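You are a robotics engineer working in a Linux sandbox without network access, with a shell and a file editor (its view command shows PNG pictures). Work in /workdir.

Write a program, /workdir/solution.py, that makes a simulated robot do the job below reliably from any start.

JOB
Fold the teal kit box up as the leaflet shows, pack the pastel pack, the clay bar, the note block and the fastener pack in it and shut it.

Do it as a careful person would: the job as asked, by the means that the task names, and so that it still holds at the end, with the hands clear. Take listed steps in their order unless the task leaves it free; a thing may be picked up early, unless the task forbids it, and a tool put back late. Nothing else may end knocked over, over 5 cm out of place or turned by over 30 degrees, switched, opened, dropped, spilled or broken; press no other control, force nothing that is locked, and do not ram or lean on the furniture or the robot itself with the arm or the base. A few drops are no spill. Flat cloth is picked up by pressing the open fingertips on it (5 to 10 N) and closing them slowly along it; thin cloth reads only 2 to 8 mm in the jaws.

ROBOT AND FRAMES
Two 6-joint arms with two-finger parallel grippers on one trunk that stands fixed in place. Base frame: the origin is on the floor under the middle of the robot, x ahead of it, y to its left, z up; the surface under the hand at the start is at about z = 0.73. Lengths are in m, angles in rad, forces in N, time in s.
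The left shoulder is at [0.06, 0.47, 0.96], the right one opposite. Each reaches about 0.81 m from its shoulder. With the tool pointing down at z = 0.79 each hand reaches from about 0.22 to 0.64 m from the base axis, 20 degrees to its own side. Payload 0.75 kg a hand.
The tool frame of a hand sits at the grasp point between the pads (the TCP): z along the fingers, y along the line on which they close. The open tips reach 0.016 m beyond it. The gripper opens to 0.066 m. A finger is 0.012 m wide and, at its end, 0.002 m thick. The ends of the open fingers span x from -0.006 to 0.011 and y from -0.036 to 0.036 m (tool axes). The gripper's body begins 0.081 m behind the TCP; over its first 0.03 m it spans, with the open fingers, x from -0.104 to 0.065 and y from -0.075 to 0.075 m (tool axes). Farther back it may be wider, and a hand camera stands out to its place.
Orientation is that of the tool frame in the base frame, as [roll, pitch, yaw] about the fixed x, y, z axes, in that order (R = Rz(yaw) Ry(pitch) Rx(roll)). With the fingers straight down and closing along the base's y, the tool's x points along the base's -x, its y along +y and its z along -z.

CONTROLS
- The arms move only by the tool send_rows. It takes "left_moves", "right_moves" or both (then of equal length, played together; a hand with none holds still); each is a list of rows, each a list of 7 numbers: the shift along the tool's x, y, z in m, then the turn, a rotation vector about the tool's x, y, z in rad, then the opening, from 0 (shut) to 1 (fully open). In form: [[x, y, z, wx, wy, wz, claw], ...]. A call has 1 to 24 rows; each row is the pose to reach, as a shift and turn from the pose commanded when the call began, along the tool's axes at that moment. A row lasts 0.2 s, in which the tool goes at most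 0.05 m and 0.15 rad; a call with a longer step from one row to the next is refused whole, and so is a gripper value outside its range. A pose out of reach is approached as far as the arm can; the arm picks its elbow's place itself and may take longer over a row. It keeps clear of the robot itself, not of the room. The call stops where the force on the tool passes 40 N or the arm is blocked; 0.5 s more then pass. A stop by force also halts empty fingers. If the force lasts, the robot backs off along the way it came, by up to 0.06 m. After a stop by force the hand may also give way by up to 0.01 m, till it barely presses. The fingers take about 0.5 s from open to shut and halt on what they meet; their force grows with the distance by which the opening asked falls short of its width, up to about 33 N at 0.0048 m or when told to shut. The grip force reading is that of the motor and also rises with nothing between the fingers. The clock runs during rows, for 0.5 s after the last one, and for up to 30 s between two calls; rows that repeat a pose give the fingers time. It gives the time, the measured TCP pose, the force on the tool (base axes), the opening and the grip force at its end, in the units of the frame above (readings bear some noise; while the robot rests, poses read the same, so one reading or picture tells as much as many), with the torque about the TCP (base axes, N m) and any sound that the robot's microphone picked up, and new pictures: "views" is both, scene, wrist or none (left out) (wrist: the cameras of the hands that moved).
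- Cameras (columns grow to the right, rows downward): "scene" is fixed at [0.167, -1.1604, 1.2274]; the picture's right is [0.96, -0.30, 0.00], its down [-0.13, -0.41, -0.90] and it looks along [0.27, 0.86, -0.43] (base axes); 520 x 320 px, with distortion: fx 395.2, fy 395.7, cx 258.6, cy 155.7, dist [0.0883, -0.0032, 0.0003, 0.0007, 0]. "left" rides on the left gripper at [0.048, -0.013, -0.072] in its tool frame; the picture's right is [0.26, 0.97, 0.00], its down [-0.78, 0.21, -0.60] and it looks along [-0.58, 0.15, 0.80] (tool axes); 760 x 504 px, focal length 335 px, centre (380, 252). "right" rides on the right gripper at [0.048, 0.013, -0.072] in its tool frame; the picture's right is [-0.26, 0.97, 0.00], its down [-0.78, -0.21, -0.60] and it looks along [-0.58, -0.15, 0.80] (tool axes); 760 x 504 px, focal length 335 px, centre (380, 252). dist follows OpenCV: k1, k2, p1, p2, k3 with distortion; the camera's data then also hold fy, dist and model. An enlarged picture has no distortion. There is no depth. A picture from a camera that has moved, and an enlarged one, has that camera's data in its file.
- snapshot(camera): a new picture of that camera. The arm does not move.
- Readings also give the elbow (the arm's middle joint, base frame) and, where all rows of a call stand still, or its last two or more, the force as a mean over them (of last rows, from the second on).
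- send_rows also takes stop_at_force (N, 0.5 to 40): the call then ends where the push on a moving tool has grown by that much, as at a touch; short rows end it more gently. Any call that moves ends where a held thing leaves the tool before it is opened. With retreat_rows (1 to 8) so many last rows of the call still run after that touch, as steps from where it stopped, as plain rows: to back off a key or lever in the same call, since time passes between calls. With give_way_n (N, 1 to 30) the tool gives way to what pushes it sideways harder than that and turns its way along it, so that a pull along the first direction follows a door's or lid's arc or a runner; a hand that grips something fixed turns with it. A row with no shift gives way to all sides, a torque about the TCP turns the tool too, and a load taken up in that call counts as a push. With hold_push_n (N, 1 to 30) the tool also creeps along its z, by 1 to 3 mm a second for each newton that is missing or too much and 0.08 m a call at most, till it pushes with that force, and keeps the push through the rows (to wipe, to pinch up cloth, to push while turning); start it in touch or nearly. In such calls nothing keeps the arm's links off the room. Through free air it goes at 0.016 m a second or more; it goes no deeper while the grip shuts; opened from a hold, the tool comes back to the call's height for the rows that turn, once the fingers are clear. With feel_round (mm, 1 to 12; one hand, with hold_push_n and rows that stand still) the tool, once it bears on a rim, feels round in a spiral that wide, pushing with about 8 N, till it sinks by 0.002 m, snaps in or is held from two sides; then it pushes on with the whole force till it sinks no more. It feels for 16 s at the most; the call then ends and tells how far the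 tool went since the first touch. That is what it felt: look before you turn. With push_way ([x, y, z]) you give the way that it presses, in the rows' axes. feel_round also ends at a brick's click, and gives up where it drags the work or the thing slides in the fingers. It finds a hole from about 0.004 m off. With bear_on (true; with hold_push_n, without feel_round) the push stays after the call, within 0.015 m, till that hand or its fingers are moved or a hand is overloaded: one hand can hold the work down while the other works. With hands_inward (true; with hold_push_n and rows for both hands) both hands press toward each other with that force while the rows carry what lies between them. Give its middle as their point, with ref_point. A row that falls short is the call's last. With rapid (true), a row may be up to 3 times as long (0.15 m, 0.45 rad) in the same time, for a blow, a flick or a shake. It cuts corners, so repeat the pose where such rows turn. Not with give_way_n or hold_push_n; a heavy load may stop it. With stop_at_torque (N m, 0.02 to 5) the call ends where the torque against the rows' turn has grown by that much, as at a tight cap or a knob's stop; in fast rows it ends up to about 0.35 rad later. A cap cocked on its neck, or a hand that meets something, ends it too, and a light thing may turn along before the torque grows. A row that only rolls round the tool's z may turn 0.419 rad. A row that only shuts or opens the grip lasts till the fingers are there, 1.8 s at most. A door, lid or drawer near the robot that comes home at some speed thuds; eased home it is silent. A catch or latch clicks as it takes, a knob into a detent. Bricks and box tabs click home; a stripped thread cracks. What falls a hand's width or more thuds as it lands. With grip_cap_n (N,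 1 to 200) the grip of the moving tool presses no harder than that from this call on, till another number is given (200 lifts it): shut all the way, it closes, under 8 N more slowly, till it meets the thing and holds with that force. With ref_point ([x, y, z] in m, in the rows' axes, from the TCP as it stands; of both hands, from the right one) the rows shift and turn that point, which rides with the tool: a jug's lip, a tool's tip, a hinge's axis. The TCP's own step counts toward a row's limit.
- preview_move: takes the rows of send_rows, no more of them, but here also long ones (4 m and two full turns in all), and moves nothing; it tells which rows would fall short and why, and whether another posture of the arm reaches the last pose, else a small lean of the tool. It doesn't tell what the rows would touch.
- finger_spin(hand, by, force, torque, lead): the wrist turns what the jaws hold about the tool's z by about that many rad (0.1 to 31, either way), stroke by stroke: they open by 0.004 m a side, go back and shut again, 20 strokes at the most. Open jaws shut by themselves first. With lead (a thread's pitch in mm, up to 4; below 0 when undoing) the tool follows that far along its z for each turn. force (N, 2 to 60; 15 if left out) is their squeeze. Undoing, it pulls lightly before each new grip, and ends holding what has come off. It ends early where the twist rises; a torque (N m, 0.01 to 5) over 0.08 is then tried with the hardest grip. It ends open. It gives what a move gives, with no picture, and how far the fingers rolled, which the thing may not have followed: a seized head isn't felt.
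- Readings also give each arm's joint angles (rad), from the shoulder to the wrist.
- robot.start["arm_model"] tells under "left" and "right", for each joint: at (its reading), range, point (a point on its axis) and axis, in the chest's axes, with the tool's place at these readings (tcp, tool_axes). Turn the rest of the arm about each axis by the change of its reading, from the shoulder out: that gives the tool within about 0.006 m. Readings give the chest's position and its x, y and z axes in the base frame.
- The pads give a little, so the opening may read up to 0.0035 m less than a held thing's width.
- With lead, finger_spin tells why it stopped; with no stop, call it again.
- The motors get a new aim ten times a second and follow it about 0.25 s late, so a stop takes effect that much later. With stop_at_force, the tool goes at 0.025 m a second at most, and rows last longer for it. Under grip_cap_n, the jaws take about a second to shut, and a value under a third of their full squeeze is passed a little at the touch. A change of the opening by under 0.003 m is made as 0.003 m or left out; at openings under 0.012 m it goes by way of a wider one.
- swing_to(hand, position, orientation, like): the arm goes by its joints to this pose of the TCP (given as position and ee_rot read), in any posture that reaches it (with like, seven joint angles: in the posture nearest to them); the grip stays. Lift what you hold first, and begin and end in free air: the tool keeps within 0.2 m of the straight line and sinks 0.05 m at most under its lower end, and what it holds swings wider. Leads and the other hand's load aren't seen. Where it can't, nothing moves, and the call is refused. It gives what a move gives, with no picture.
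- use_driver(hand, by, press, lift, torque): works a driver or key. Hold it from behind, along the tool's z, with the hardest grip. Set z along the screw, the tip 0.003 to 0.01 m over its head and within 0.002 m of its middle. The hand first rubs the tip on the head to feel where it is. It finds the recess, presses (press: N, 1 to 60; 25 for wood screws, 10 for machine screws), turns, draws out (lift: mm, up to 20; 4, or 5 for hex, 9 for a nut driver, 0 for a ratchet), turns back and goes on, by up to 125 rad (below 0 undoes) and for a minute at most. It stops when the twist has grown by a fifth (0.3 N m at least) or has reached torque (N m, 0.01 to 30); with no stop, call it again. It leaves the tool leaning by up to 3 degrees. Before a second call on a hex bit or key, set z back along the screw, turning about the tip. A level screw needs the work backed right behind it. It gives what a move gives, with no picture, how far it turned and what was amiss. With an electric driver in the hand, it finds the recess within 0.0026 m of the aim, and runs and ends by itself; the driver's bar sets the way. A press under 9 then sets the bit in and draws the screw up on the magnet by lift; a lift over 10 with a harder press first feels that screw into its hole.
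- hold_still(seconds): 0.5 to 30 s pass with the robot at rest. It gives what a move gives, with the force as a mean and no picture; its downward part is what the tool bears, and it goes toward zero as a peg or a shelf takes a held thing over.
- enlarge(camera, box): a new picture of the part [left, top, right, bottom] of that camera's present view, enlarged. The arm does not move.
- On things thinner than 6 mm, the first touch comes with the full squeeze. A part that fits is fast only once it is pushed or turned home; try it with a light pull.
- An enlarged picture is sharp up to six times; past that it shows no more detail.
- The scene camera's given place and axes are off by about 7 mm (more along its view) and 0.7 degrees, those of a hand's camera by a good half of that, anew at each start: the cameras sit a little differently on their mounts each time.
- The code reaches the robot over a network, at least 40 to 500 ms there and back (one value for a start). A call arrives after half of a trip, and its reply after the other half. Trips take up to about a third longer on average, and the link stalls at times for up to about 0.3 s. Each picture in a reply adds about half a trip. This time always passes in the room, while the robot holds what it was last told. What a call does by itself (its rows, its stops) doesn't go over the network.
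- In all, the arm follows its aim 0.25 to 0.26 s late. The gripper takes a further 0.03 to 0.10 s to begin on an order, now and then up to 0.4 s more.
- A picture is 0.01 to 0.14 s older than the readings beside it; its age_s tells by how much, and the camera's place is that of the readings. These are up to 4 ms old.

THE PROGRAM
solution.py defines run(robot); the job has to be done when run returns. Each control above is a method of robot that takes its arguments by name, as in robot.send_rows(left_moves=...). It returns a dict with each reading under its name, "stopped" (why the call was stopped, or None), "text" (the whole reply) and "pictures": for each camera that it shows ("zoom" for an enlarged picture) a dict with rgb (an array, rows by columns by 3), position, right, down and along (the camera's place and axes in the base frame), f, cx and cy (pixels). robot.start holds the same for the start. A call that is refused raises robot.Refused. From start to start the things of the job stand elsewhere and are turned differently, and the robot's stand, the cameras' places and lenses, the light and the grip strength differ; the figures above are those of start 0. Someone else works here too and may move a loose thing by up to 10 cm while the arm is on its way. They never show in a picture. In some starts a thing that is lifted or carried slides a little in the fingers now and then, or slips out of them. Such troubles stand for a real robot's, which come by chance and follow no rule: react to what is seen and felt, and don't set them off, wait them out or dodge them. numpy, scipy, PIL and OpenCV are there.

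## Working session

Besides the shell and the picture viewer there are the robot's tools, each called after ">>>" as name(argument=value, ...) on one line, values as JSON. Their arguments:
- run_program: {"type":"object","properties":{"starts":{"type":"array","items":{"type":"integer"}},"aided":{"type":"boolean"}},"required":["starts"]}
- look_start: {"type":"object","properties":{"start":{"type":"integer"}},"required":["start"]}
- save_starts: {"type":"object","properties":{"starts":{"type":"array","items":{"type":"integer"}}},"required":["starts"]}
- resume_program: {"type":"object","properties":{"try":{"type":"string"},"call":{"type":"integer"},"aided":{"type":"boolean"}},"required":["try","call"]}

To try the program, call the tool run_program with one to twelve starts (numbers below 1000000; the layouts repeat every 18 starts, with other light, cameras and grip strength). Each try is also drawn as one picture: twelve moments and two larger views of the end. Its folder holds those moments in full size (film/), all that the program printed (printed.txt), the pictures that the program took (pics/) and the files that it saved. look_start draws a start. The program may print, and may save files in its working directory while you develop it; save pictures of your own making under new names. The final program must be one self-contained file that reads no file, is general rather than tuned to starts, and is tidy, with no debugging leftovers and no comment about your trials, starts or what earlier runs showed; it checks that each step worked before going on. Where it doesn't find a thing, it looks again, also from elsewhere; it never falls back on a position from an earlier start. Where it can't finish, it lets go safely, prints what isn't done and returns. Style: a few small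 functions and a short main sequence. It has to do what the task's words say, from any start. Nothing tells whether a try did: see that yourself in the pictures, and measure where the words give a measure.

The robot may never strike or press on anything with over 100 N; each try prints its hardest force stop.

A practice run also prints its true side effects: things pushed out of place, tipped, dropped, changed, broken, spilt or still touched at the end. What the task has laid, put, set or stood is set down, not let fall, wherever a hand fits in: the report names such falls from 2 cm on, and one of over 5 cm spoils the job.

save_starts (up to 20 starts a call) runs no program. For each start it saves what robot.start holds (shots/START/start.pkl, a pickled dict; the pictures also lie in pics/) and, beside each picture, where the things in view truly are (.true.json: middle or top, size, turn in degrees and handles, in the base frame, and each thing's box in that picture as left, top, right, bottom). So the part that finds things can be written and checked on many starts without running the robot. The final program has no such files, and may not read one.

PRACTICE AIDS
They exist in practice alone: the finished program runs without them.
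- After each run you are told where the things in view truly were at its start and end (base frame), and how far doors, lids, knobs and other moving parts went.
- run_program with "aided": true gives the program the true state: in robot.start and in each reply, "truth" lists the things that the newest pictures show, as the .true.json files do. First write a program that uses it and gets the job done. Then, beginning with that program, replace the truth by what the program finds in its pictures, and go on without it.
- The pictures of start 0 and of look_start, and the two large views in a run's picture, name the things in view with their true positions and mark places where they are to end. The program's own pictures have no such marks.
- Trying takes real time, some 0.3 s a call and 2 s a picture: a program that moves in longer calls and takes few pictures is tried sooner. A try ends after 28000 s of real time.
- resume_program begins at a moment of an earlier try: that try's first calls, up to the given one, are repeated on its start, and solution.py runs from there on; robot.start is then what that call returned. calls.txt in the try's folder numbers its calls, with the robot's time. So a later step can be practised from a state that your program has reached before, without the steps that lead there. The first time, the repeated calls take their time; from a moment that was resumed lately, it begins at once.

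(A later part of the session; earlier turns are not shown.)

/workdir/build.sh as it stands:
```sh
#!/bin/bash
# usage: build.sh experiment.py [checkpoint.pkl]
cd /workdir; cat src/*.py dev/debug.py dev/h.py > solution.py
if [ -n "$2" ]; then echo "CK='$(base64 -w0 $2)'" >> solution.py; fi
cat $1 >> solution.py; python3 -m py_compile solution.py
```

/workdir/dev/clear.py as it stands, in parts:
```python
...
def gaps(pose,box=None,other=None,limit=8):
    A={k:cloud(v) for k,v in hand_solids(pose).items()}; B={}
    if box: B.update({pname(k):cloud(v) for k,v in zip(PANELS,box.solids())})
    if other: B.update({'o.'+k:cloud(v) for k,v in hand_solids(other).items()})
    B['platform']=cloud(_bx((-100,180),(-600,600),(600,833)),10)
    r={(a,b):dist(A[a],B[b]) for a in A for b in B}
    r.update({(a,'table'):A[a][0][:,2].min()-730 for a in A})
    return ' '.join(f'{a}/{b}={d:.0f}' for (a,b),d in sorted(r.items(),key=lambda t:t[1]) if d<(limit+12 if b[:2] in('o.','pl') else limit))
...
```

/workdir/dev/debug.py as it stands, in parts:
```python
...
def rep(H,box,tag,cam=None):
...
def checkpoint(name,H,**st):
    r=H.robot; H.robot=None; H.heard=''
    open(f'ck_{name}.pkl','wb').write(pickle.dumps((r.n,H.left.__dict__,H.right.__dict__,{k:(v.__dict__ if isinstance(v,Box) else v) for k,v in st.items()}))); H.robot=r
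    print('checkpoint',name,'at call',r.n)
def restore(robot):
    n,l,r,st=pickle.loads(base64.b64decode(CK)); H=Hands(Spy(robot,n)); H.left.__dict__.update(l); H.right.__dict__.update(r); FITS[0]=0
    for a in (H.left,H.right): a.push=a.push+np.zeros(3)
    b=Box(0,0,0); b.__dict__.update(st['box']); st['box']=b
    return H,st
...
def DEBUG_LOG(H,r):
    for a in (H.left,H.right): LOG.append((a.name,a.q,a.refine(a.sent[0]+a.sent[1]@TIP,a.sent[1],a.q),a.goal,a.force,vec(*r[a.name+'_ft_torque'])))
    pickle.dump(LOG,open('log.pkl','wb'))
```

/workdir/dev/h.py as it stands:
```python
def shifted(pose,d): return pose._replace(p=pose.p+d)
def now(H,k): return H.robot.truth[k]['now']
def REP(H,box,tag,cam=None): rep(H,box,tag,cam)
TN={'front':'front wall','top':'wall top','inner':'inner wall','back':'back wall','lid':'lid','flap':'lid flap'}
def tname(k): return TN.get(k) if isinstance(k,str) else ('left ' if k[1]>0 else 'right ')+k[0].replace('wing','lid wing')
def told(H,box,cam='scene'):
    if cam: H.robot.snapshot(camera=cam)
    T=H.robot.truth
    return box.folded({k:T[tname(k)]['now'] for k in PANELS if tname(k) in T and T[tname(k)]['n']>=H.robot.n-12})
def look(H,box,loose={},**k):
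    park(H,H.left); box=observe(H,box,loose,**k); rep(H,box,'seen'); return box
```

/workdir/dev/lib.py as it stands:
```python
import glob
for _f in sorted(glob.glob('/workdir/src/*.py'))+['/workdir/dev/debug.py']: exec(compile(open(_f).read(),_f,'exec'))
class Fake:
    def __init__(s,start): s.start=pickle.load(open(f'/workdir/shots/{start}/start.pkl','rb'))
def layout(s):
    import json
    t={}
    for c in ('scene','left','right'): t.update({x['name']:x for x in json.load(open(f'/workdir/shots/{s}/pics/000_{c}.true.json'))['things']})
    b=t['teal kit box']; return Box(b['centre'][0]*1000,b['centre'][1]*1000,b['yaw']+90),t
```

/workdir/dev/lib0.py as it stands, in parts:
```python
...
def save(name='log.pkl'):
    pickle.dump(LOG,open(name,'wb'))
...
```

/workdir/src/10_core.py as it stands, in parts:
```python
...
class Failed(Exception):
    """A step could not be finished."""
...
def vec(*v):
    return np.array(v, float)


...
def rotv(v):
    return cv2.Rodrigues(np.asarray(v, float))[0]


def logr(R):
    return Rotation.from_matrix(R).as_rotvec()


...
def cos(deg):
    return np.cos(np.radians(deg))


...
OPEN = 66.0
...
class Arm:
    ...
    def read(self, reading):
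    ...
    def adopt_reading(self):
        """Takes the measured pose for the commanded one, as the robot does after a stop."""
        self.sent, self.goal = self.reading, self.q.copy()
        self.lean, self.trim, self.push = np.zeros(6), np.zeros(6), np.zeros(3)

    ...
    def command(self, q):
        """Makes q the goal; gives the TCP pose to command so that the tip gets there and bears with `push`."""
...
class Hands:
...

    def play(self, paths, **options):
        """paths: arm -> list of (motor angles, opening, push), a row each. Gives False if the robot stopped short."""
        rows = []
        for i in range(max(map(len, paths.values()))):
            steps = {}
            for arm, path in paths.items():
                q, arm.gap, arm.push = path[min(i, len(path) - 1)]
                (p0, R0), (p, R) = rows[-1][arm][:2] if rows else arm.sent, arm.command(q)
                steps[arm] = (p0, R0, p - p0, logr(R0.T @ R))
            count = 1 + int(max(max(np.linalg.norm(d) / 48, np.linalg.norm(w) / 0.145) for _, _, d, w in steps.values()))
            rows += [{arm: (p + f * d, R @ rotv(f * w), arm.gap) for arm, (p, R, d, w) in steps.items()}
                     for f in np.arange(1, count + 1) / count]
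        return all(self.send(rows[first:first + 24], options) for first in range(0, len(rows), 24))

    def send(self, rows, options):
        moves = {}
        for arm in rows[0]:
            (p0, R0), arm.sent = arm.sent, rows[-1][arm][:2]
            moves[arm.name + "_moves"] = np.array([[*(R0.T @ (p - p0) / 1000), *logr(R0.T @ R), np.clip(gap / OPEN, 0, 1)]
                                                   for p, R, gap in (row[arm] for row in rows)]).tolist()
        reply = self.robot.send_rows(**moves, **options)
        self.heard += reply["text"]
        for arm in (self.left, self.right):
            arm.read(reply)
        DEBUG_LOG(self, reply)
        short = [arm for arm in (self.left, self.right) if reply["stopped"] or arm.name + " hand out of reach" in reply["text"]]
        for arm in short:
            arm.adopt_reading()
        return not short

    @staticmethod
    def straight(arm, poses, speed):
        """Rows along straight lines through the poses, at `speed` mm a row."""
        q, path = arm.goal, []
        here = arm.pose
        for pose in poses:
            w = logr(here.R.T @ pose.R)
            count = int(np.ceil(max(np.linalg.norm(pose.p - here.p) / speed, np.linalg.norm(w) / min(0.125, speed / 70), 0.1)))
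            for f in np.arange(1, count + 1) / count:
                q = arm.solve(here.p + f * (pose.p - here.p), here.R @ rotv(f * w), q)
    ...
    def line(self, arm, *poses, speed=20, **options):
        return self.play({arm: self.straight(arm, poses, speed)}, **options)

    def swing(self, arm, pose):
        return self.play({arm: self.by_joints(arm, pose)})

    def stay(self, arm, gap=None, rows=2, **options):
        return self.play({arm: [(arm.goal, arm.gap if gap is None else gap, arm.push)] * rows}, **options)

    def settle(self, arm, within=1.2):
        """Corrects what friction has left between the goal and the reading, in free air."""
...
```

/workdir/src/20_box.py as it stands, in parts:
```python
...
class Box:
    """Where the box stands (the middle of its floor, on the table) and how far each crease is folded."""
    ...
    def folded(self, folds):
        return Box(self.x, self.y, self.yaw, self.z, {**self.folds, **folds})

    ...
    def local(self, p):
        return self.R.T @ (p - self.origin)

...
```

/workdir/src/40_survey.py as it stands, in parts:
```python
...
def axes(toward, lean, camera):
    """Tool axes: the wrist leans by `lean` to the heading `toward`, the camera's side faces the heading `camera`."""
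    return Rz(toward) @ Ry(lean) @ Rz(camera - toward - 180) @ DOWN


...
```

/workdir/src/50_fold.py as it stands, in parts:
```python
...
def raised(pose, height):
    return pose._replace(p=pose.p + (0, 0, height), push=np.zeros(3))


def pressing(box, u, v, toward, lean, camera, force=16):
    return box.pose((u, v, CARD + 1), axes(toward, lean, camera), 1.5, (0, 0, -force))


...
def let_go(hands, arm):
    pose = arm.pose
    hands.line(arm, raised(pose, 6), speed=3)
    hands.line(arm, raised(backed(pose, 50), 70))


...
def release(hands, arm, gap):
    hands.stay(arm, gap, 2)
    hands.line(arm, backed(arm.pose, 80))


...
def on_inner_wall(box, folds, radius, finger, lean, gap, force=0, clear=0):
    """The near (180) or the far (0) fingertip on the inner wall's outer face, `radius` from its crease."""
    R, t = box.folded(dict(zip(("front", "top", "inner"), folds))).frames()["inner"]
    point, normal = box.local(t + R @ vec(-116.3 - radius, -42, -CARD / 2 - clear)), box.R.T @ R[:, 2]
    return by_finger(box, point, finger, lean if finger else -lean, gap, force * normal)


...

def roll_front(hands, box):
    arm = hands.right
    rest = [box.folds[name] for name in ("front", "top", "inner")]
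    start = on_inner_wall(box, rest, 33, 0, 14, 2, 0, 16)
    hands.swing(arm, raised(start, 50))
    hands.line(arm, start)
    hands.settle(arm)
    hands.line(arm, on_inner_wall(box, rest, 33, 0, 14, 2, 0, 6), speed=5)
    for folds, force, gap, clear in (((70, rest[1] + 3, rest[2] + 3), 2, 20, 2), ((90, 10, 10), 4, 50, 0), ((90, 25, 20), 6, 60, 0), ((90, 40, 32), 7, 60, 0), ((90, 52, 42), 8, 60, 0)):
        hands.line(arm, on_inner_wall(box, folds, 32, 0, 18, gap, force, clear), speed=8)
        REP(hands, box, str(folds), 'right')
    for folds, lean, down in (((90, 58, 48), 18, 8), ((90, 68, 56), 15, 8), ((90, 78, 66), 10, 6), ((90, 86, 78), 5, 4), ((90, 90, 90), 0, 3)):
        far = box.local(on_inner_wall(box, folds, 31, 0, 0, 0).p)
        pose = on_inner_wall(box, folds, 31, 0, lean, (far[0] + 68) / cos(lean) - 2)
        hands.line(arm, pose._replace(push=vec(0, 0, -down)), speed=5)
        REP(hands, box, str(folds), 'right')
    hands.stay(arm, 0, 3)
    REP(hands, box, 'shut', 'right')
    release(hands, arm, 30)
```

View /workdir/m.png

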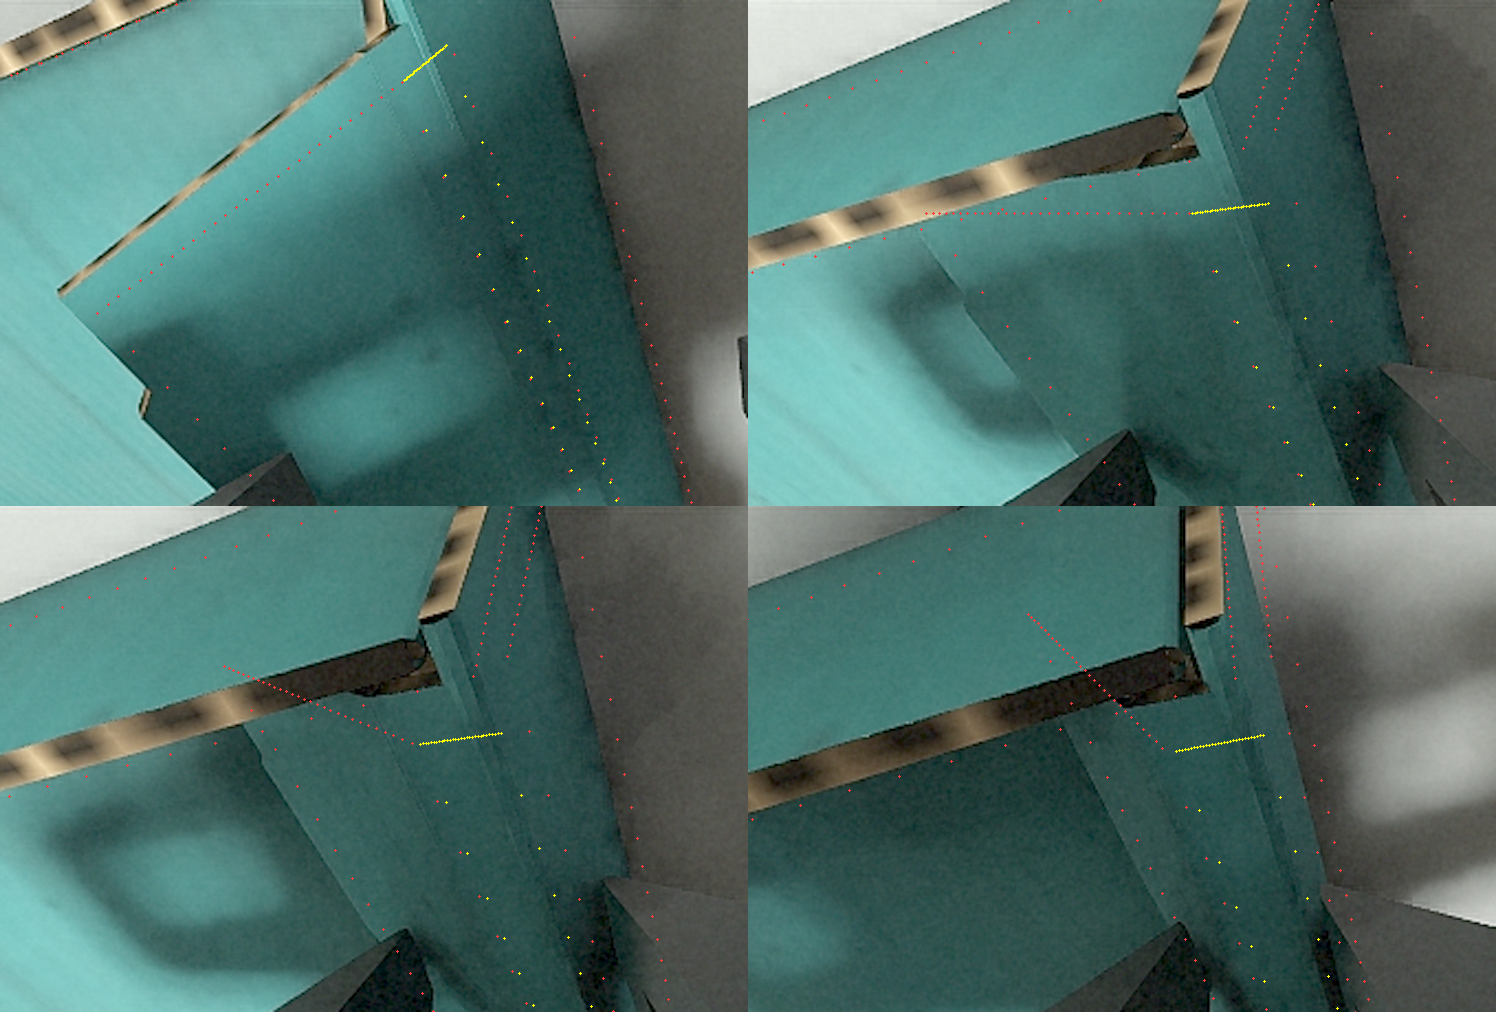

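```bash
cd /workdir
python3 - <<'E'
import re
s=open('src/10_core.py').read()
old=s[s.index("    def play(self, paths, **options):"):s.index("    @staticmethod\n    def straight")]
new='''    def play(self, paths, **options):
        """paths: arm -> list of (motor angles, opening, push), a row each. Gives False if the robot stopped short."""
        rows = []
        for i in range(max(map(len, paths.values()))):
            steps = {}
            for arm, path in paths.items():
                q, arm.gap, arm.push = path[min(i, len(path) - 1)]
                (p0, R0), (p, R) = rows[-1][arm][:2] if rows else arm.sent, arm.command(q)
                steps[arm] = (p0, R0, p - p0, logr(R0.T @ R))
            count = 1 + int(max(max(np.linalg.norm(d) / 48, np.linalg.norm(w) / 0.145) for _, _, d, w in steps.values()))
            rows += [{arm: (p + f * d, R @ rotv(f * w), arm.gap, paths[arm][min(i, len(paths[arm]) - 1)], i)
                      for arm, (p, R, d, w) in steps.items()} for f in np.arange(1, count + 1) / count]
        return all(self.send(rows[first:first + 24], options) for first in range(0, len(rows), 24))

    def send(self, rows, options):
        moves = {}
        for arm in rows[0]:
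            (p0, R0), arm.sent = arm.sent, rows[-1][arm][:2]
            moves[arm.name + "_moves"] = np.array([[*(R0.T @ (p - p0) / 1000), *logr(R0.T @ R), np.clip(gap / OPEN, 0, 1)]
                                                   for p, R, gap, *_ in (row[arm] for row in rows)]).tolist()
        reply = self.robot.send_rows(**moves, **options)
        self.heard += reply["text"]
        for arm in (self.left, self.right):
            arm.read(reply)
        DEBUG_LOG(self, reply)
        short = [arm for arm in (self.left, self.right) if reply["stopped"] or arm.name + " hand out of reach" in reply["text"]]
        for arm in short:
            if arm in rows[0]:
                arm.adopt_reading()
            else:
                arm.sent = arm.reading
        for arm in short:
            if arm not in rows[0] and arm.push.any():
                self.stay(arm)
        return not short

'''
new=new.replace(''', arm.gap, paths[arm][min(i, len(paths[arm]) - 1)], i)
                      for arm, (p, R, d, w) in steps.items()} for f in''',''', arm.gap) for arm, (p, R, d, w) in steps.items()}
                     for f in''').replace("for p, R, gap, *_ in","for p, R, gap in")
s=s.replace(old,new)
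s=s.replace('''    def swing(self, arm, pose):''','''    def insist(self, arm, *poses, speed=20):
        """Works through the poses; after a stop it goes on from the nearest of them."""
        for _ in range(3):
            if self.line(arm, *poses, speed=speed):
                return
            poses = poses[int(np.argmin([np.linalg.norm(pose.p - arm.pose.p) for pose in poses])):]
        raise Failed(f"the {arm.name} hand is blocked")

    def swing(self, arm, pose):''')
open('src/10_core.py','w').write(s)
s=open('src/50_fold.py').read()
s=s[:s.index("def roll_front")]+'''def roll_front(hands, box):
    arm = hands.right
    rest = [box.folds[name] for name in ("front", "top", "inner")]
    start = on_inner_wall(box, rest, 33, 0, 14, 2, 0, 16)
    hands.swing(arm, raised(start, 50))
    hands.line(arm, start)
    hands.settle(arm)
    hands.line(arm, on_inner_wall(box, rest, 33, 0, 14, 2, 0, 6), speed=5)
    for folds, force, gap, clear in (((70, rest[1] + 3, rest[2] + 3), 2, 20, 2), ((90, 10, 10), 4, 50, 0), ((90, 30, 13), 6, 60, 0), ((90, 50, 13), 7, 60, 0), ((90, 65, 13), 8, 60, 0), ((90, 80, 13), 8, 60, 0), ((90, 95, 15), 8, 60, 0)):
        hands.insist(arm, on_inner_wall(box, folds, 33, 0, 18, gap, force, clear), speed=6)
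        REP(hands, box, str(folds), 'right')
    for folds, lean, r in (((90, 96, 30), 16, 34), ((90, 96, 44), 13, 36), ((90, 96, 56), 10, 38)):
        far = box.local(on_inner_wall(box, folds, r, 0, 0, 0).p)
        pose = on_inner_wall(box, folds, r, 0, lean, (far[0] + 68) / cos(lean) + 1)
        hands.insist(arm, pose._replace(push=vec(0, 0, -4)), speed=5)
        REP(hands, box, str(folds), 'right')
'''
open('src/50_fold.py','w').write(s)
E
cat > dev/e18.py <<'E'
def run(robot):
    H,st=restore(robot); box=st['box']; L,Rr=H.left,H.right
    roll_front(H,box)
    checkpoint('jam',H,box=box)
    p0=Rr.pose
    for gap in (22,17,12,6,0):
        H.insist(Rr,p0._replace(p=p0.p-box.R@vec((p0.gap-max(gap,10))/2,0,0),gap=gap,push=np.zeros(3)),speed=5); H.stay(Rr,gap,3); rep(H,box,f'sq{gap}','right')
    release(H,Rr,30); rep(H,box,'rolled','right')
E
./build.sh dev/e18.py runs/035_start7/ck_hooked.pkl
```

```text
(no output)
```

>>> resume_program(try="runs/035_start7", call=229, aided=true)

```text
start 7: the program ran to its end; ended at 605 s after 47 calls; force stops 1, the hardest at 44 N; side effects: kit box is still touched; picture: runs/036_start7/film.png
truly, at the start (base frame, m): teal kit box middle [0.335, -0.153, 0.731], turned -84.0 degrees; pastel pack middle [0.423, 0.202, 0.747], turned -82.0 degrees; teal kit box inside top [0.337, -0.152, 0.733], turned -84.0 degrees; clay bar middle [0.333, 0.19, 0.748], turned -82.0 degrees; note block middle [0.436, 0.1, 0.747], turned -82.0 degrees; fastener pack middle [0.347, 0.088, 0.748], turned -82.0 degrees; school goods board middle [0.384, 0.151, 0.734], turned -82.0 degrees; teal kit box left front ear middle [0.235, -0.06, 0.731], turned to -0.0 degrees (shut 90.0, open 0.0); teal kit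 box left side middle [0.325, -0.05, 0.731], turned to 0.0 degrees (shut 90.0, open 0.0); teal kit box front wall middle [0.248, -0.162, 0.731], turned to -0.0 degrees (shut 90.0, open 0.0); teal kit box wall top middle [0.223, -0.164, 0.731], turned to -0.0 degrees (shut 90.0, open 0.0); teal kit box inner wall middle [0.198, -0.167, 0.731], turned to -0.0 degrees (shut 90.0, open 0.0); teal kit box left back ear middle [0.412, -0.041, 0.731], turned to 0.0 degrees (shut 90.0, open 0.0); teal kit box left lid wing middle [0.499, -0.042, 0.731], turned to 0.0 degrees (shut 90.0, open 0.0); teal kit box back wall middle [0.423, -0.143, 0.731], turned to -0.0 degrees (shut 90.0, open 0.0); teal kit box right front ear middle [0.256, -0.265, 0.731], turned to -0.0 degrees (shut 90.0, open 0.0)
truly, at the end (base frame, m): teal kit box middle [0.375, -0.128, 0.731], turned -90.0 degrees; pastel pack middle [0.423, 0.202, 0.747], turned -82.0 degrees; teal kit box inside top [0.376, -0.128, 0.733], turned -90.0 degrees; clay bar middle [0.333, 0.19, 0.748], turned -82.0 degrees; note block middle [0.436, 0.1, 0.747], turned -82.0 degrees; fastener pack middle [0.347, 0.088, 0.748], turned -82.0 degrees; teal kit box left side middle [0.375, -0.044, 0.753], turned to 84.1 degrees (shut 90.0, open 0.0); teal kit box back wall middle [0.463, -0.128, 0.732], turned to 0.1 degrees (shut 90.0, open 0.0); teal kit box right front ear middle [0.308, -0.185, 0.756], turned to 83.2 degrees (shut 90.0, open 0.0); teal kit box inner wall middle [0.305, -0.128, 0.781], turned to 46.8 degrees (shut 90.0, open 0.0); teal kit box wall top middle [0.284, -0.128, 0.77], turned to 57.3 degrees (shut 90.0, open 0.0); teal kit box front wall middle [0.295, -0.128, 0.749], turned to 53.8 degrees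 (shut 90.0, open 0.0); teal kit box left back ear middle [0.462, -0.044, 0.753], turned to -0.3 degrees (shut 90.0, open 0.0); teal kit box right side middle [0.375, -0.212, 0.753], turned to 84.2 degrees (shut 90.0, open 0.0); teal kit box right back ear middle [0.462, -0.212, 0.753], turned to -0.5 degrees (shut 90.0, open 0.0); teal kit box lid middle [0.546, -0.128, 0.732], turned to -0.1 degrees (shut 90.0, open 0.0)
truly, parts that move: teal kit box left front ear turns from 90 (shut) to 0 (open) degrees: -0 at the start, -0 to 108 on the way, 83.3 at the end; teal kit box left side turns from 90 (shut) to 0 (open) degrees: 0 at the start, 0 to 91 on the way, 84.1 at the end; teal kit box front wall turns from 90 (shut) to 0 (open) degrees: -0 at the start, -0.1 to 93.1 on the way, 53.8 at the end; teal kit box wall top turns from 90 (shut) to 0 (open) degrees: -0 at the start, -0 to 97.5 on the way, 57.3 at the end; teal kit box inner wall turns from 90 (shut) to 0 (open) degrees: -0 at the start, -0 to 82.8 on the way, 46.8 at the end; teal kit box left back ear turns from 90 (shut) to 0 (open) degrees: 0 at the start, -0.3 to 0 on the way, -0.3 at the end; teal kit box left lid wing turns from 90 (shut) to 0 (open) degrees: 0 at the start, 0 to 0 on the way, -0 at the end; teal kit box back wall turns from 90 (shut) to 0 (open) degrees: -0 at the start, -0.6 to 0.2 on the way, 0.1 at the end
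F -3 4 21 w0.3 g0 |r -66 -40 67.8 e 4.7 -0.7 1.2 F -5 -4 6 w60.5 g0
[240] (90, 50, 13): LFE=104 RFE=104 top=50 box(-5 -4 -0 y0 t0) |l 21 10 3.0 e -0.8 -2.4 -1.0 F -3 5 23 w0.3 g0 |r -57 -41 55.7 e 4.1 -1.4 -0.6 F -4 -2 5 w60.5 g1
[242] (90, 65, 13): top=58 box(-5 -4 -0 y0 t0) |l 21 10 3.0 e -0.6 -2.4 -1.0 F -2 4 22 w0.3 g0 |r -55 -40 50.3 e 2.1 -1.0 3.4 F -9 -6 18 w60.5 g0
   ! 243 stopped in row 2 (right hand): the force on the tool passed its limit at 44 N (the readings are from after the stop); the commanded pose is now the measured one
[246] (90, 80, 13): front=87 LFE=99 LS=87 RFE=98 RS=87 top=82 box(-3 -3 -0 y1 t0) |l 23 11 3.4 e 1.1 -0.6 -0.6 F -2 6 14 w0.6 g0 |r -54 -39 38.5 e 1.3 0.1 1.9 F -2 -2 6 w60.8 g1
[248] (90, 95, 15): inner=19 LFE=92 LS=91 RFE=92 RS=91 top=94 box(-3 -3 -0 y1 t0) |l 23 11 3.5 e 1.0 -0.6 -0.5 F -2 5 14 w0.6 g0 |r -56 -40 26.5 e 1.2 -0.2 1.3 F 3 1 6 w61.1 g2
[250] (90, 96, 30): inner=27 LFE=90 RFE=90 top=97 box(-3 -3 -0 y0 t0) |l 23 11 3.5 e 0.6 -1.0 -0.5 F -1 3 13 w0.6 g0 |r -47 -38 23.6 e 3.0 2.7 3.6 F -4 -4 5 w39.0 g1
[252] (90, 96, 44): inner=36 box(-3 -3 -0 y0 t0) |l 23 11 3.5 e 0.6 -1.0 -0.5 F -1 4 13 w0.6 g0 |r -48 -37 20.1 e 3.9 3.6 6.6 F -3 -3 8 w34.2 g1
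   ! 253 stopped in row 2 (right hand): the held thing left the tool; the commanded pose is now the measured one
[256] (90, 96, 56): inner=50 box(-3 -3 -0 y0 t0) |l 23 11 3.3 e 0.5 -1.0 -0.7 F 0 -2 12 w0.3 g0 |r -51 -37 14.7 e 3.6 4.0 6.0 F 2 2 5 w29.1 g1
checkpoint jam at call 256
   ! 257 stopped in row 1 (right hand): the held thing left the tool; the commanded pose is now the measured one
[261] sq22: inner=60 box(-3 -3 -0 y0 t0) |l 22 11 3.3 e 0.4 -1.0 -0.7 F 2 -1 12 w0.3 g0 |r -54 -38 14.9 e 4.1 2.9 6.2 F -1 -3 3 w21.4 g4
[264] sq17: inner=64 top=95 box(-4 -3 -0 y0 t0) |l 22 11 3.4 e 0.2 -1.1 -0.6 F 1 -1 13 w0.6 g0 |r -54 -38 14.8 e 6.2 3.1 6.2 F 5 3 -5 w20.2 g17
[267] sq12: inner=75 top=88 box(-4 -3 -0 y0 t0) |l 22 11 3.4 e 0.1 -1.1 -0.6 F 1 -0 13 w0.6 g0 |r -56 -38 15.0 e 7.6 3.0 6.3 F 4 5 -6 w17.9 g26
[270] sq6: inner=79 top=85 box(-4 -3 -0 y0 t0) |l 22 11 3.4 e 0.3 -1.2 -0.6 F 0 -1 13 w0.6 g0 |r -56 -38 15.2 e 8.0 3.0 6.5 F 7 4 -6 w17.3 g24
[273] sq0: inner=83 top=82 box(-4 -3 -0 y0 t0) |l 22 11 3.4 e 0.2 -1.3 -0.6 F 1 -0 12 w0.6 g0 |r -57 -38 15.3 e 7.4 3.0 6.6 F 6 3 -7 w16.6 g22
[276] rolled: front=54 inner=47 LFE=83 LS=84 RFE=83 RS=84 top=57 box(-4 -3 -0 y0 t0) |l 22 11 3.3 e -0.1 -1.4 -0.7 F 1 -0 12 w0.6 g0 |r -77 -60 88.8 e 1.2 3.2 4.4 F 4 4 -4 w30.4 g0
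```

```bash
cd /workdir && python3 - <<'E'
s=open('src/50_fold.py').read()
s=s[:s.index("def roll_front")]+'''def roll_front(hands, box):
    arm = hands.right
    rest = [box.folds[name] for name in ("front", "top", "inner")]
    start = on_inner_wall(box, rest, 33, 0, 14, 2, 0, 16)
    hands.swing(arm, raised(start, 50))
    hands.line(arm, start)
    hands.settle(arm)
    hands.line(arm, on_inner_wall(box, rest, 33, 0, 14, 2, 0, 6), speed=5)
    for folds, force, gap, clear in (((70, rest[1] + 3, rest[2] + 3), 2, 20, 2), ((89, 10, 10), 4, 50, 0), ((88, 30, 13), 6, 60, 0), ((84, 50, 13), 7, 60, 0), ((81, 67, 13), 8, 60, 0), ((82, 84, 13), 8, 60, 0), ((86, 96, 17), 8, 60, 0)):
        hands.insist(arm, on_inner_wall(box, folds, 33, 0, 18, gap, force, clear), speed=6)
        REP(hands, box, str(folds), 'right')
    for folds, lean, r in (((90, 96, 30), 12, 37), ((90, 96, 44), 5, 41), ((90, 96, 56), -3, 43)):
        far = box.local(on_inner_wall(box, folds, r, 0, 0, 0).p)
        pose = on_inner_wall(box, folds, r, 0, lean, (far[0] + 68) / cos(lean) + 3)
        hands.insist(arm, pose._replace(push=vec(0, 0, -9)), speed=5)
        REP(hands, box, str(folds), 'right')
'''
open('src/50_fold.py','w').write(s)
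E
cat > dev/e18.py <<'E'
def run(robot):
    H,st=restore(robot); box=st['box']; L,Rr=H.left,H.right
    roll_front(H,box)
    checkpoint('jam',H,box=box)
    p0=Rr.pose; print(p0.gap,box.local(p0.p))
    H.insist(Rr,box.pose((-62,-42,7),box.R.T@p0.R,0),speed=3); rep(H,box,f'sq','right')
    for i in range(3):
        H.stay(Rr,0,10); rep(H,box,f'sq','right')
    release(H,Rr,30); rep(H,box,'rolled','right')
    checkpoint('rolled',H,box=box)
E
cat > dev/c3.py <<'E'
exec(open('/workdir/dev/clear.py').read())
box=Box(379,-124.5,0,730,{('side',1):88,('side',-1):88,('front ear',1):90,('front ear',-1):90,'front':90,'top':96,'inner':56})
h=pressing(box,22,12,100,32,10)
for lean in (5,-3,-8): print(lean,gaps(on_inner_wall(box,(90,96,56),43,0,lean,30),box,h))
E
python3 dev/c3.py; ./build.sh dev/e18.py runs/035_start7/ck_hooked.pkl
```

```text
5 f+/front=0 f-/inner=1 f+/floor=2 f-/floor=2 f+/table=3 f+/RFE=3 f-/table=5 f+/top=6 f-/RS=6 mount/o.mount=9 mount/o.wrist=18
-3 f+/front=0 f-/inner=1 f+/top=1 f-/floor=2 f+/RFE=3 f+/floor=4 f-/table=5 f+/inner=5 f-/RS=6 f+/table=7 f+/RS=7 mount/o.mount=13 mount/o.rail=15 mount/o.wrist=16
-8 f+/front=-3 f+/top=-2 f+/RFE=0 f-/inner=1 f-/floor=2 f+/inner=3 f-/table=5 f+/floor=5 f-/RS=6 mount/o.rail=6 f+/RS=7 mount/o.wrist=16 mount/o.mount=17 wrist/o.rail=20
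```

>>> resume_program(try="runs/035_start7", call=229, aided=true)

```text
start 7: the program ran to its end; ended at 600 s after 40 calls; force stops 3, the hardest at 46 N; side effects: kit box is still touched; picture: runs/037_start7/film.png
truly, at the start (base frame, m): teal kit box middle [0.335, -0.153, 0.731], turned -84.0 degrees; pastel pack middle [0.423, 0.202, 0.747], turned -82.0 degrees; teal kit box inside top [0.337, -0.152, 0.733], turned -84.0 degrees; clay bar middle [0.333, 0.19, 0.748], turned -82.0 degrees; note block middle [0.436, 0.1, 0.747], turned -82.0 degrees; fastener pack middle [0.347, 0.088, 0.748], turned -82.0 degrees; school goods board middle [0.384, 0.151, 0.734], turned -82.0 degrees; teal kit box left front ear middle [0.235, -0.06, 0.731], turned to -0.0 degrees (shut 90.0, open 0.0); teal kit box left side middle [0.325, -0.05, 0.731], turned to 0.0 degrees (shut 90.0, open 0.0); teal kit box front wall middle [0.248, -0.162, 0.731], turned to -0.0 degrees (shut 90.0, open 0.0); teal kit box wall top middle [0.223, -0.164, 0.731], turned to -0.0 degrees (shut 90.0, open 0.0); teal kit box inner wall middle [0.198, -0.167, 0.731], turned to -0.0 degrees (shut 90.0, open 0.0); teal kit box left back ear middle [0.412, -0.041, 0.731], turned to 0.0 degrees (shut 90.0, open 0.0); teal kit box left lid wing middle [0.499, -0.042, 0.731], turned to 0.0 degrees (shut 90.0, open 0.0); teal kit box back wall middle [0.423, -0.143, 0.731], turned to -0.0 degrees (shut 90.0, open 0.0); teal kit box right front ear middle [0.256, -0.265, 0.731], turned to -0.0 degrees (shut 90.0, open 0.0)
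truly, at the end (base frame, m): teal kit box middle [0.377, -0.126, 0.731], turned -89.0 degrees; pastel pack middle [0.423, 0.202, 0.747], turned -82.0 degrees; teal kit box inside top [0.379, -0.126, 0.733], turned -89.0 degrees; clay bar middle [0.333, 0.19, 0.748], turned -82.0 degrees; fastener pack middle [0.347, 0.088, 0.748], turned -82.0 degrees; teal kit box left side middle [0.376, -0.044, 0.753], turned to 88.3 degrees (shut 90.0, open 0.0); teal kit box inner wall middle [0.318, -0.127, 0.755], turned to 103.4 degrees (shut 90.0, open 0.0); teal kit box back wall middle [0.466, -0.125, 0.731], turned to 0.1 degrees (shut 90.0, open 0.0); teal kit box front wall middle [0.311, -0.127, 0.753], turned to 89.5 degrees (shut 90.0, open 0.0); teal kit box wall top middle [0.314, -0.127, 0.775], turned to 75.4 degrees (shut 90.0, open 0.0); teal kit box right front ear middle [0.315, -0.182, 0.754], turned to 89.5 degrees (shut 90.0, open 0.0); teal kit box left back ear middle [0.464, -0.043, 0.753], turned to -0.3 degrees (shut 90.0, open 0.0); teal kit box right side middle [0.379, -0.208, 0.753], turned to 88.3 degrees (shut 90.0, open 0.0); teal kit box right back ear middle [0.466, -0.207, 0.753], turned to -0.5 degrees (shut 90.0, open 0.0); teal kit box lid middle [0.549, -0.124, 0.732], turned to -0.1 degrees (shut 90.0, open 0.0); teal kit box left lid wing middle [0.55, -0.031, 0.732], turned to -0.0 degrees (shut 90.0, open 0.0)
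truly, parts that move: teal kit box left front ear turns from 90 (shut) to 0 (open) degrees: -0 at the start, -0 to 107 on the way, 89.5 at the end; teal kit box left side turns from 90 (shut) to 0 (open) degrees: 0 at the start, 0 to 90.2 on the way, 88.3 at the end; teal kit box front wall turns from 90 (shut) to 0 (open) degrees: -0 at the start, -0 to 93 on the way, 89.5 at the end; teal kit box wall top turns from 90 (shut) to 0 (open) degrees: -0 at the start, -0 to 97.9 on the way, 75.4 at the end; teal kit box inner wall turns from 90 (shut) to 0 (open) degrees: -0 at the start, -0 to 108.4 on the way, 103.4 at the end; teal kit box left back ear turns from 90 (shut) to 0 (open) degrees: 0 at the start, -0.3 to 0 on the way, -0.3 at the end; teal kit box left lid wing turns from 90 (shut) to 0 (open) degrees: 0 at the start, 0 to 0 on the way, -0 at the end; teal kit box back wall turns from 90 (shut) to 0 (open) degrees: -0 at the start, -0 to 0.2 on the way, 0.1 at the end
5 box(-5 -4 -0 y0 t0) |l 21 10 3.0 e -0.8 -2.4 -1.0 F -3 3 21 w0.3 g0 |r -67 -40 69.3 e 5.4 -1.0 1.9 F -4 -4 6 w59.5 g0
[240] (84, 50, 13): top=38 box(-5 -4 -0 y0 t0) |l 21 10 3.0 e -0.8 -2.4 -1.0 F -2 5 22 w0.3 g0 |r -63 -40 60.6 e 4.9 -1.0 1.1 F -4 -2 5 w59.8 g1
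[242] (81, 67, 13): LFE=104 RFE=104 top=55 box(-5 -4 -0 y0 t0) |l 21 10 3.0 e -0.8 -2.5 -1.0 F -3 5 23 w0.3 g0 |r -60 -41 50.3 e 5.3 -1.8 -0.5 F -2 -3 8 w60.2 g1
   ! 243 stopped in row 3 (right hand): the force on the tool passed its limit at 43 N (the readings are from after the stop); the commanded pose is now the measured one
[246] (82, 84, 13): inner=8 RS=82 top=63 box(-4 -3 -0 y0 t0) |l 22 11 3.0 e 0.2 -1.0 -1.0 F 5 -3 10 w0.6 g0 |r -58 -40 48.2 e 3.1 -0.8 9.3 F -12 -13 25 w59.8 g0
   ! 247 stopped in row 3 (right hand): the force on the tool passed its limit at 46 N (the readings are from after the stop); the commanded pose is now the measured one
   ! 249 stopped in row 4 (right hand): the force on the tool passed its limit at 40 N (the readings are from after the stop); the commanded pose is now the measured one
[252] (86, 96, 17): front=86 inner=14 LFE=89 LS=90 RFE=89 RS=90 top=94 box(-2 -1 -0 y1 t0) |l 24 13 3.4 e 2.0 0.7 -0.6 F -2 5 14 w0.6 g0 |r -58 -37 30.6 e 1.9 2.0 4.6 F -1 -1 8 w60.2 g1
[254] (90, 96, 30): front=88 inner=29 top=98 box(-2 -1 -0 y1 t0) |l 24 13 3.3 e 1.8 0.6 -0.7 F -7 9 14 w0.6 g0 |r -48 -40 22.8 e 1.5 0.9 3.7 F -3 -3 7 w43.5 g1
[256] (90, 96, 44): inner=43 box(-2 -1 -0 y1 t0) |l 24 13 3.4 e 1.8 0.6 -0.6 F -4 8 14 w0.6 g0 |r -49 -40 15.7 e 2.4 1.2 3.8 F -2 -1 6 w39.0 g1
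[258] (90, 96, 56): inner=53 box(-2 -1 -0 y1 t0) |l 24 13 3.4 e 1.8 0.6 -0.6 F -3 8 16 w0.6 g0 |r -50 -41 12.1 e 4.3 1.1 4.7 F -2 -1 6 w33.3 g1
checkpoint jam at call 258
32.715719649071005 [-54.7 -42.2   7.5]
[260] sq: front=90 inner=108 top=72 box(-1 -1 -0 y1 t0) |l 24 13 3.4 e 2.3 0.6 -0.6 F -3 6 14 w0.6 g0 |r -57 -42 13.4 e 4.6 0.5 6.4 F 4 -1 -6 w8.3 g28
[262] sq:  box(-1 -1 -0 y1 t0) |l 24 13 3.4 e 2.3 0.6 -0.6 F -3 7 15 w0.6 g0 |r -57 -42 13.5 e 4.6 0.5 6.5 F 4 -1 -7 w8.3 g28
[264] sq:  box(-1 -1 1 y1 t0) |l 24 12 3.5 e 2.3 0.5 -0.5 F -2 6 15 w0.6 g0 |r -57 -41 13.6 e 4.5 0.5 6.6 F 4 -0 -7 w8.3 g27
[266] sq:  box(-2 -1 1 y1 t0) |l 24 12 3.5 e 2.2 0.5 -0.5 F -3 5 14 w0.6 g0 |r -58 -41 13.7 e 4.4 0.5 6.7 F 4 -1 -7 w8.3 g28
[269] rolled: inner=103 top=75 box(-2 -1 -0 y1 t0) |l 24 12 3.4 e 2.2 0.5 -0.6 F -2 4 14 w0.6 g0 |r -56 -61 91.7 e 2.2 3.3 7.9 F 4 3 -3 w30.4 g0
checkpoint rolled at call 269
```

```bash
cd /workdir && grep -n "!" runs/037_start7/printed.txt | cut -c1-150; python3 - <<'E'
s=open('src/50_fold.py').read()
s=s.replace('''    for folds, force, gap, clear in (((70, rest[1] + 3, rest[2] + 3), 2, 20, 2), ((89, 10, 10), 4, 50, 0), ((88, 30, 13), 6, 60, 0), ((84, 50, 13), 7, 60, 0), ((81, 67, 13), 8, 60, 0), ((82, 84, 13), 8, 60, 0), ((86, 96, 17), 8, 60, 0)):
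        hands.insist(arm, on_inner_wall(box, folds, 33, 0, 18, gap, force, clear), speed=6)
''','''    for folds, push, gap, clear in (((70, rest[1] + 3, rest[2] + 3), (2, 0, 0), 20, 2), ((89, 10, 10), (3, 0, -1), 50, 0), ((88, 30, 13), (2, 0, -4), 60, 0), ((84, 46, 13), (-2, 0, -6), 60, 0), ((82, 58, 13), (-4, 0, -6), 60, 0), ((82, 70, 13), (-4, 0, -6), 60, 0), ((84, 84, 13), (-4, 0, -7), 60, 0), ((87, 96, 17), (-3, 0, -7), 60, 0)):
        hands.insist(arm, on_inner_wall(box, folds, 33, 0, 18, gap, 0, clear)._replace(push=vec(*push)), speed=6)
''')
open('src/50_fold.py','w').write(s)
E
cat > dev/e18.py <<'E'
def run(robot):
    H,st=restore(robot); box=st['box']; L,Rr=H.left,H.right
    roll_front(H,box)
    p0=Rr.pose
    H.insist(Rr,box.pose((-62,-42,7),box.R.T@p0.R,0),speed=3); H.stay(Rr,0,4); rep(H,box,f'sq','right')
    release(H,Rr,30); rep(H,box,'rolled','right')
    box=box.folded({'front':90,'top':76,'inner':104,('side',1):88,('side',-1):88,('front ear',1):90,('front ear',-1):90})
    let_go(H,L); box=look(H,box)
    checkpoint('rolled',H,box=box)
    p=box.pose((-61,0,48),axes(-90,10,-90),1.5)
    H.swing(Rr,raised(p,50)); H.line(Rr,raised(p,6)); H.settle(Rr)
    for f in (5,12,19,26,32):
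        H.line(Rr,p._replace(push=vec(0,0,-f)),speed=3); H.stay(Rr); rep(H,box,f'press{f}','right')
    H.line(Rr,raised(p,4),raised(p,50)); rep(H,box,'off','right')
    checkpoint('pressed',H,box=box)
E
./build.sh dev/e18.py runs/035_start7/ck_hooked.pkl
```

```text
6:   ! 243 stopped in row 3 (right hand): the force on the tool passed its limit at 43 N (the readings are from after the stop); the commanded pose is
8:   ! 247 stopped in row 3 (right hand): the force on the tool passed its limit at 46 N (the readings are from after the stop); the commanded pose is
9:   ! 249 stopped in row 4 (right hand): the force on the tool passed its limit at 40 N (the readings are from after the stop); the commanded pose is
```

>>> resume_program(try="runs/035_start7", call=229, aided=true)

```text
start 7: the program crashed; ended at 579 s after 25 calls; force stops 4, the hardest at 45 N; side effects: kit box is still touched; kit box inner is still touched; picture: runs/038_start7/film.png
truly, at the start (base frame, m): teal kit box middle [0.335, -0.153, 0.731], turned -84.0 degrees; pastel pack middle [0.423, 0.202, 0.747], turned -82.0 degrees; teal kit box inside top [0.337, -0.152, 0.733], turned -84.0 degrees; clay bar middle [0.333, 0.19, 0.748], turned -82.0 degrees; note block middle [0.436, 0.1, 0.747], turned -82.0 degrees; fastener pack middle [0.347, 0.088, 0.748], turned -82.0 degrees; school goods board middle [0.384, 0.151, 0.734], turned -82.0 degrees; teal kit box left front ear middle [0.235, -0.06, 0.731], turned to -0.0 degrees (shut 90.0, open 0.0); teal kit box left side middle [0.325, -0.05, 0.731], turned to 0.0 degrees (shut 90.0, open 0.0); teal kit box front wall middle [0.248, -0.162, 0.731], turned to -0.0 degrees (shut 90.0, open 0.0);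 teal kit box wall top middle [0.223, -0.164, 0.731], turned to -0.0 degrees (shut 90.0, open 0.0); teal kit box inner wall middle [0.198, -0.167, 0.731], turned to -0.0 degrees (shut 90.0, open 0.0); teal kit box left back ear middle [0.412, -0.041, 0.731], turned to 0.0 degrees (shut 90.0, open 0.0); teal kit box left lid wing middle [0.499, -0.042, 0.731], turned to 0.0 degrees (shut 90.0, open 0.0); teal kit box back wall middle [0.423, -0.143, 0.731], turned to -0.0 degrees (shut 90.0, open 0.0); teal kit box right front ear middle [0.256, -0.265, 0.731], turned to -0.0 degrees (shut 90.0, open 0.0)
truly, at the end (base frame, m): teal kit box middle [0.381, -0.124, 0.731], turned -89.0 degrees; pastel pack middle [0.423, 0.202, 0.747], turned -82.0 degrees; teal kit box inside top [0.383, -0.124, 0.733], turned -89.0 degrees; clay bar middle [0.333, 0.19, 0.748], turned -82.0 degrees; fastener pack middle [0.347, 0.088, 0.748], turned -82.0 degrees; teal kit box wall top middle [0.32, -0.125, 0.776], turned to 64.5 degrees (shut 90.0, open 0.0); teal kit box right front ear middle [0.327, -0.184, 0.756], turned to 105.5 degrees (shut 90.0, open 0.0); teal kit box inner wall middle [0.343, -0.125, 0.784], turned to 5.2 degrees (shut 90.0, open 0.0); teal kit box front wall middle [0.316, -0.125, 0.753], turned to 92.1 degrees (shut 90.0, open 0.0); teal kit box left side middle [0.38, -0.04, 0.753], turned to 82.1 degrees (shut 90.0, open 0.0); teal kit box back wall middle [0.47, -0.123, 0.731], turned to 0.1 degrees (shut 90.0, open 0.0); teal kit box left back ear middle [0.468, -0.038, 0.753], turned to -0.3 degrees (shut 90.0, open 0.0); teal kit box right side middle [0.383, -0.209, 0.753], turned to 82.2 degrees (shut 90.0, open 0.0); teal kit box right back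 ear middle [0.47, -0.207, 0.753], turned to -0.5 degrees (shut 90.0, open 0.0); teal kit box lid middle [0.553, -0.121, 0.732], turned to -0.1 degrees (shut 90.0, open 0.0); teal kit box left lid wing middle [0.554, -0.028, 0.731], turned to -0.0 degrees (shut 90.0, open 0.0)
truly, parts that move: teal kit box left front ear turns from 90 (shut) to 0 (open) degrees: -0 at the start, -0 to 107.1 on the way, 105.9 at the end; teal kit box left side turns from 90 (shut) to 0 (open) degrees: 0 at the start, 0 to 82.1 on the way, 82.1 at the end; teal kit box front wall turns from 90 (shut) to 0 (open) degrees: -0 at the start, -0 to 93 on the way, 92.1 at the end; teal kit box wall top turns from 90 (shut) to 0 (open) degrees: -0 at the start, -0 to 65.7 on the way, 64.5 at the end; teal kit box inner wall turns from 90 (shut) to 0 (open) degrees: -0 at the start, -0 to 13.5 on the way, 5.2 at the end; teal kit box left back ear turns from 90 (shut) to 0 (open) degrees: 0 at the start, -0.3 to 0 on the way, -0.3 at the end; teal kit box left lid wing turns from 90 (shut) to 0 (open) degrees: 0 at the start, 0 to 0 on the way, -0 at the end; teal kit box back wall turns from 90 (shut) to 0 (open) degrees: -0 at the start, -0 to 0.1 on the way, 0.1 at the end
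S=80 top=2 box(-5 -4 -0 y0 t0) |l 21 10 3.0 e -1.1 -2.3 -1.0 F -3 6 23 w0.3 g0 |r -100 -42 78.2 e 2.0 -0.8 1.0 F -1 0 -4 w19.8 g0
[236] (89, 10, 10): front=92 inner=8 LFE=99 RFE=98 top=9 box(-5 -4 -0 y0 t0) |l 21 10 3.0 e -1.0 -2.3 -1.0 F -2 5 22 w0.3 g0 |r -79 -40 75.8 e 1.9 -0.3 0.3 F -7 -4 2 w49.3 g0
[238] (88, 30, 13): inner=13 LFE=107 RFE=106 top=22 box(-5 -4 -0 y0 t0) |l 21 10 3.0 e -0.8 -2.4 -1.0 F -3 4 21 w0.3 g0 |r -72 -40 67.4 e 1.3 -0.6 -0.0 F -5 -5 6 w59.8 g0
[240] (84, 46, 13): top=32 box(-5 -4 -0 y0 t0) |l 21 10 3.0 e -0.8 -2.4 -1.0 F -2 5 22 w0.3 g0 |r -72 -40 59.2 e -2.3 -0.7 -2.4 F -4 -3 5 w60.2 g0
[242] (82, 58, 13): LFE=105 top=43 box(-5 -4 -0 y0 t0) |l 21 10 3.0 e -0.8 -2.4 -1.0 F -3 5 23 w0.3 g0 |r -72 -40 52.8 e -4.9 -0.5 -3.1 F -3 -4 8 w60.2 g1
[244] (82, 70, 13): top=55 box(-5 -4 -0 y0 t0) |l 21 9 3.1 e -0.7 -2.5 -0.9 F -3 4 22 w0.3 g0 |r -70 -40 47.2 e -6.4 -0.5 -1.2 F -4 -5 12 w60.2 g1
   ! 245 stopped in row 2 (right hand): the force on the tool passed its limit at 44 N (the readings are from after the stop); the commanded pose is now the measured one
[248] (84, 84, 13): inner=7 top=62 box(-2 -2 -0 y0 t0) |l 24 12 2.9 e 2.4 -0.3 -1.1 F 4 -1 13 w1.0 g0 |r -66 -37 45.6 e -5.9 2.1 7.9 F -16 -15 31 w59.2 g0
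   ! 249 stopped in row 2 (right hand): the force on the tool passed its limit at 42 N (the readings are from after the stop); the commanded pose is now the measured one
   ! 251 stopped in row 4 (right hand): the force on the tool passed its limit at 44 N (the readings are from after the stop); the commanded pose is now the measured one
   ! 253 stopped in row 4 (right hand): the force on the tool passed its limit at 45 N (the readings are from after the stop); the commanded pose is now the measured one
Traceback (most recent call last):
  File "solution.py", line 968, in run
    roll_front(H,box)
    ~~~~~~~~~~^^^^^^^
  File "solution.py", line 874, in roll_front
    hands.insist(arm, on_inner_wall(box, folds, 33, 0, 18, gap, 0, clear)._replace(push=vec(*push)), speed=6)
    ~~~~~~~~~~~~^^^^^^^^^^^^^^^^^^^^^^^^^^^^^^^^^^^^^^^^^^^^^^^^^^^^^^^^^^^^^^^^^^^^^^^^^^^^^^^^^^^^^^^^^^^^^
  File "solution.py", line 259, in insist
    raise Failed(f"the {arm.name} hand is blocked")
<run_path>.Failed: the right hand is blocked
```

```bash
cd /workdir && head -14 runs/038_start7/printed.txt | sed 's/|l [^|]*//' | cut -c1-200
```

```text
[234] (70, 4.4, 4.4): front=74 inner=2 LFE=86 LS=80 RFE=86 RS=80 top=2 box(-5 -4 -0 y0 t0) |r -100 -42 78.2 e 2.0 -0.8 1.0 F -1 0 -4 w19.8 g0
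[236] (89, 10, 10): front=92 inner=8 LFE=99 RFE=98 top=9 box(-5 -4 -0 y0 t0) |r -79 -40 75.8 e 1.9 -0.3 0.3 F -7 -4 2 w49.3 g0
[238] (88, 30, 13): inner=13 LFE=107 RFE=106 top=22 box(-5 -4 -0 y0 t0) |r -72 -40 67.4 e 1.3 -0.6 -0.0 F -5 -5 6 w59.8 g0
[240] (84, 46, 13): top=32 box(-5 -4 -0 y0 t0) |r -72 -40 59.2 e -2.3 -0.7 -2.4 F -4 -3 5 w60.2 g0
[242] (82, 58, 13): LFE=105 top=43 box(-5 -4 -0 y0 t0) |r -72 -40 52.8 e -4.9 -0.5 -3.1 F -3 -4 8 w60.2 g1
[244] (82, 70, 13): top=55 box(-5 -4 -0 y0 t0) |r -70 -40 47.2 e -6.4 -0.5 -1.2 F -4 -5 12 w60.2 g1
   ! 245 stopped in row 2 (right hand): the force on the tool passed its limit at 44 N (the readings are from after the stop); the commanded pose is now the measured one
[248] (84, 84, 13): inner=7 top=62 box(-2 -2 -0 y0 t0) |r -66 -37 45.6 e -5.9 2.1 7.9 F -16 -15 31 w59.2 g0
   ! 249 stopped in row 2 (right hand): the force on the tool passed its limit at 42 N (the readings are from after the stop); the commanded pose is now the measured one
   ! 251 stopped in row 4 (right hand): the force on the tool passed its limit at 44 N (the readings are from after the stop); the commanded pose is now the measured one
   ! 253 stopped in row 4 (right hand): the force on the tool passed its limit at 45 N (the readings are from after the stop); the commanded pose is now the measured one
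Traceback (most recent call last):
```

```bash
cd /workdir && ls runs/038_start7/pics runs/038_start7/film | tr '\n' ' '; python3 -c "
from PIL import Image
import glob
fs=sorted(glob.glob('runs/038_start7/pics/*_right.png'))
a=Image.open(fs[-1]).convert('RGB').point(lambda v:int(255*(v/255)**0.6))
b=Image.open('runs/038_start7/film.png').convert('RGB'); print(b.size)
W=Image.new('RGB',(1500,504+b.size[1]//2)); W.paste(a,(0,0)); W.paste(Image.open(fs[-2]).convert('RGB').point(lambda v:int(255*(v/255)**0.6)),(750,0)); W.paste(b.crop((0,b.size[1]//2,b.size[0],b.size[1])),(0,504)); W.save('m.png')"
```

```text
runs/038_start7/film: 00_547s.png 01_547s.png 02_547s.png 03_547s.png 04_547s.png 05_547s.png 06_577s.png 07_577s.png 08_577s.png 09_577s.png 10_579s.png 11_579s.png  runs/038_start7/pics: 279_scene.json 279_scene.png 284_right.json 284_right.png 286_right.json 286_right.png 288_right.json 288_right.png 290_right.json 290_right.png 292_right.json 292_right.png 294_right.json 294_right.png 298_right.json 298_right.png (1280, 1000)
```

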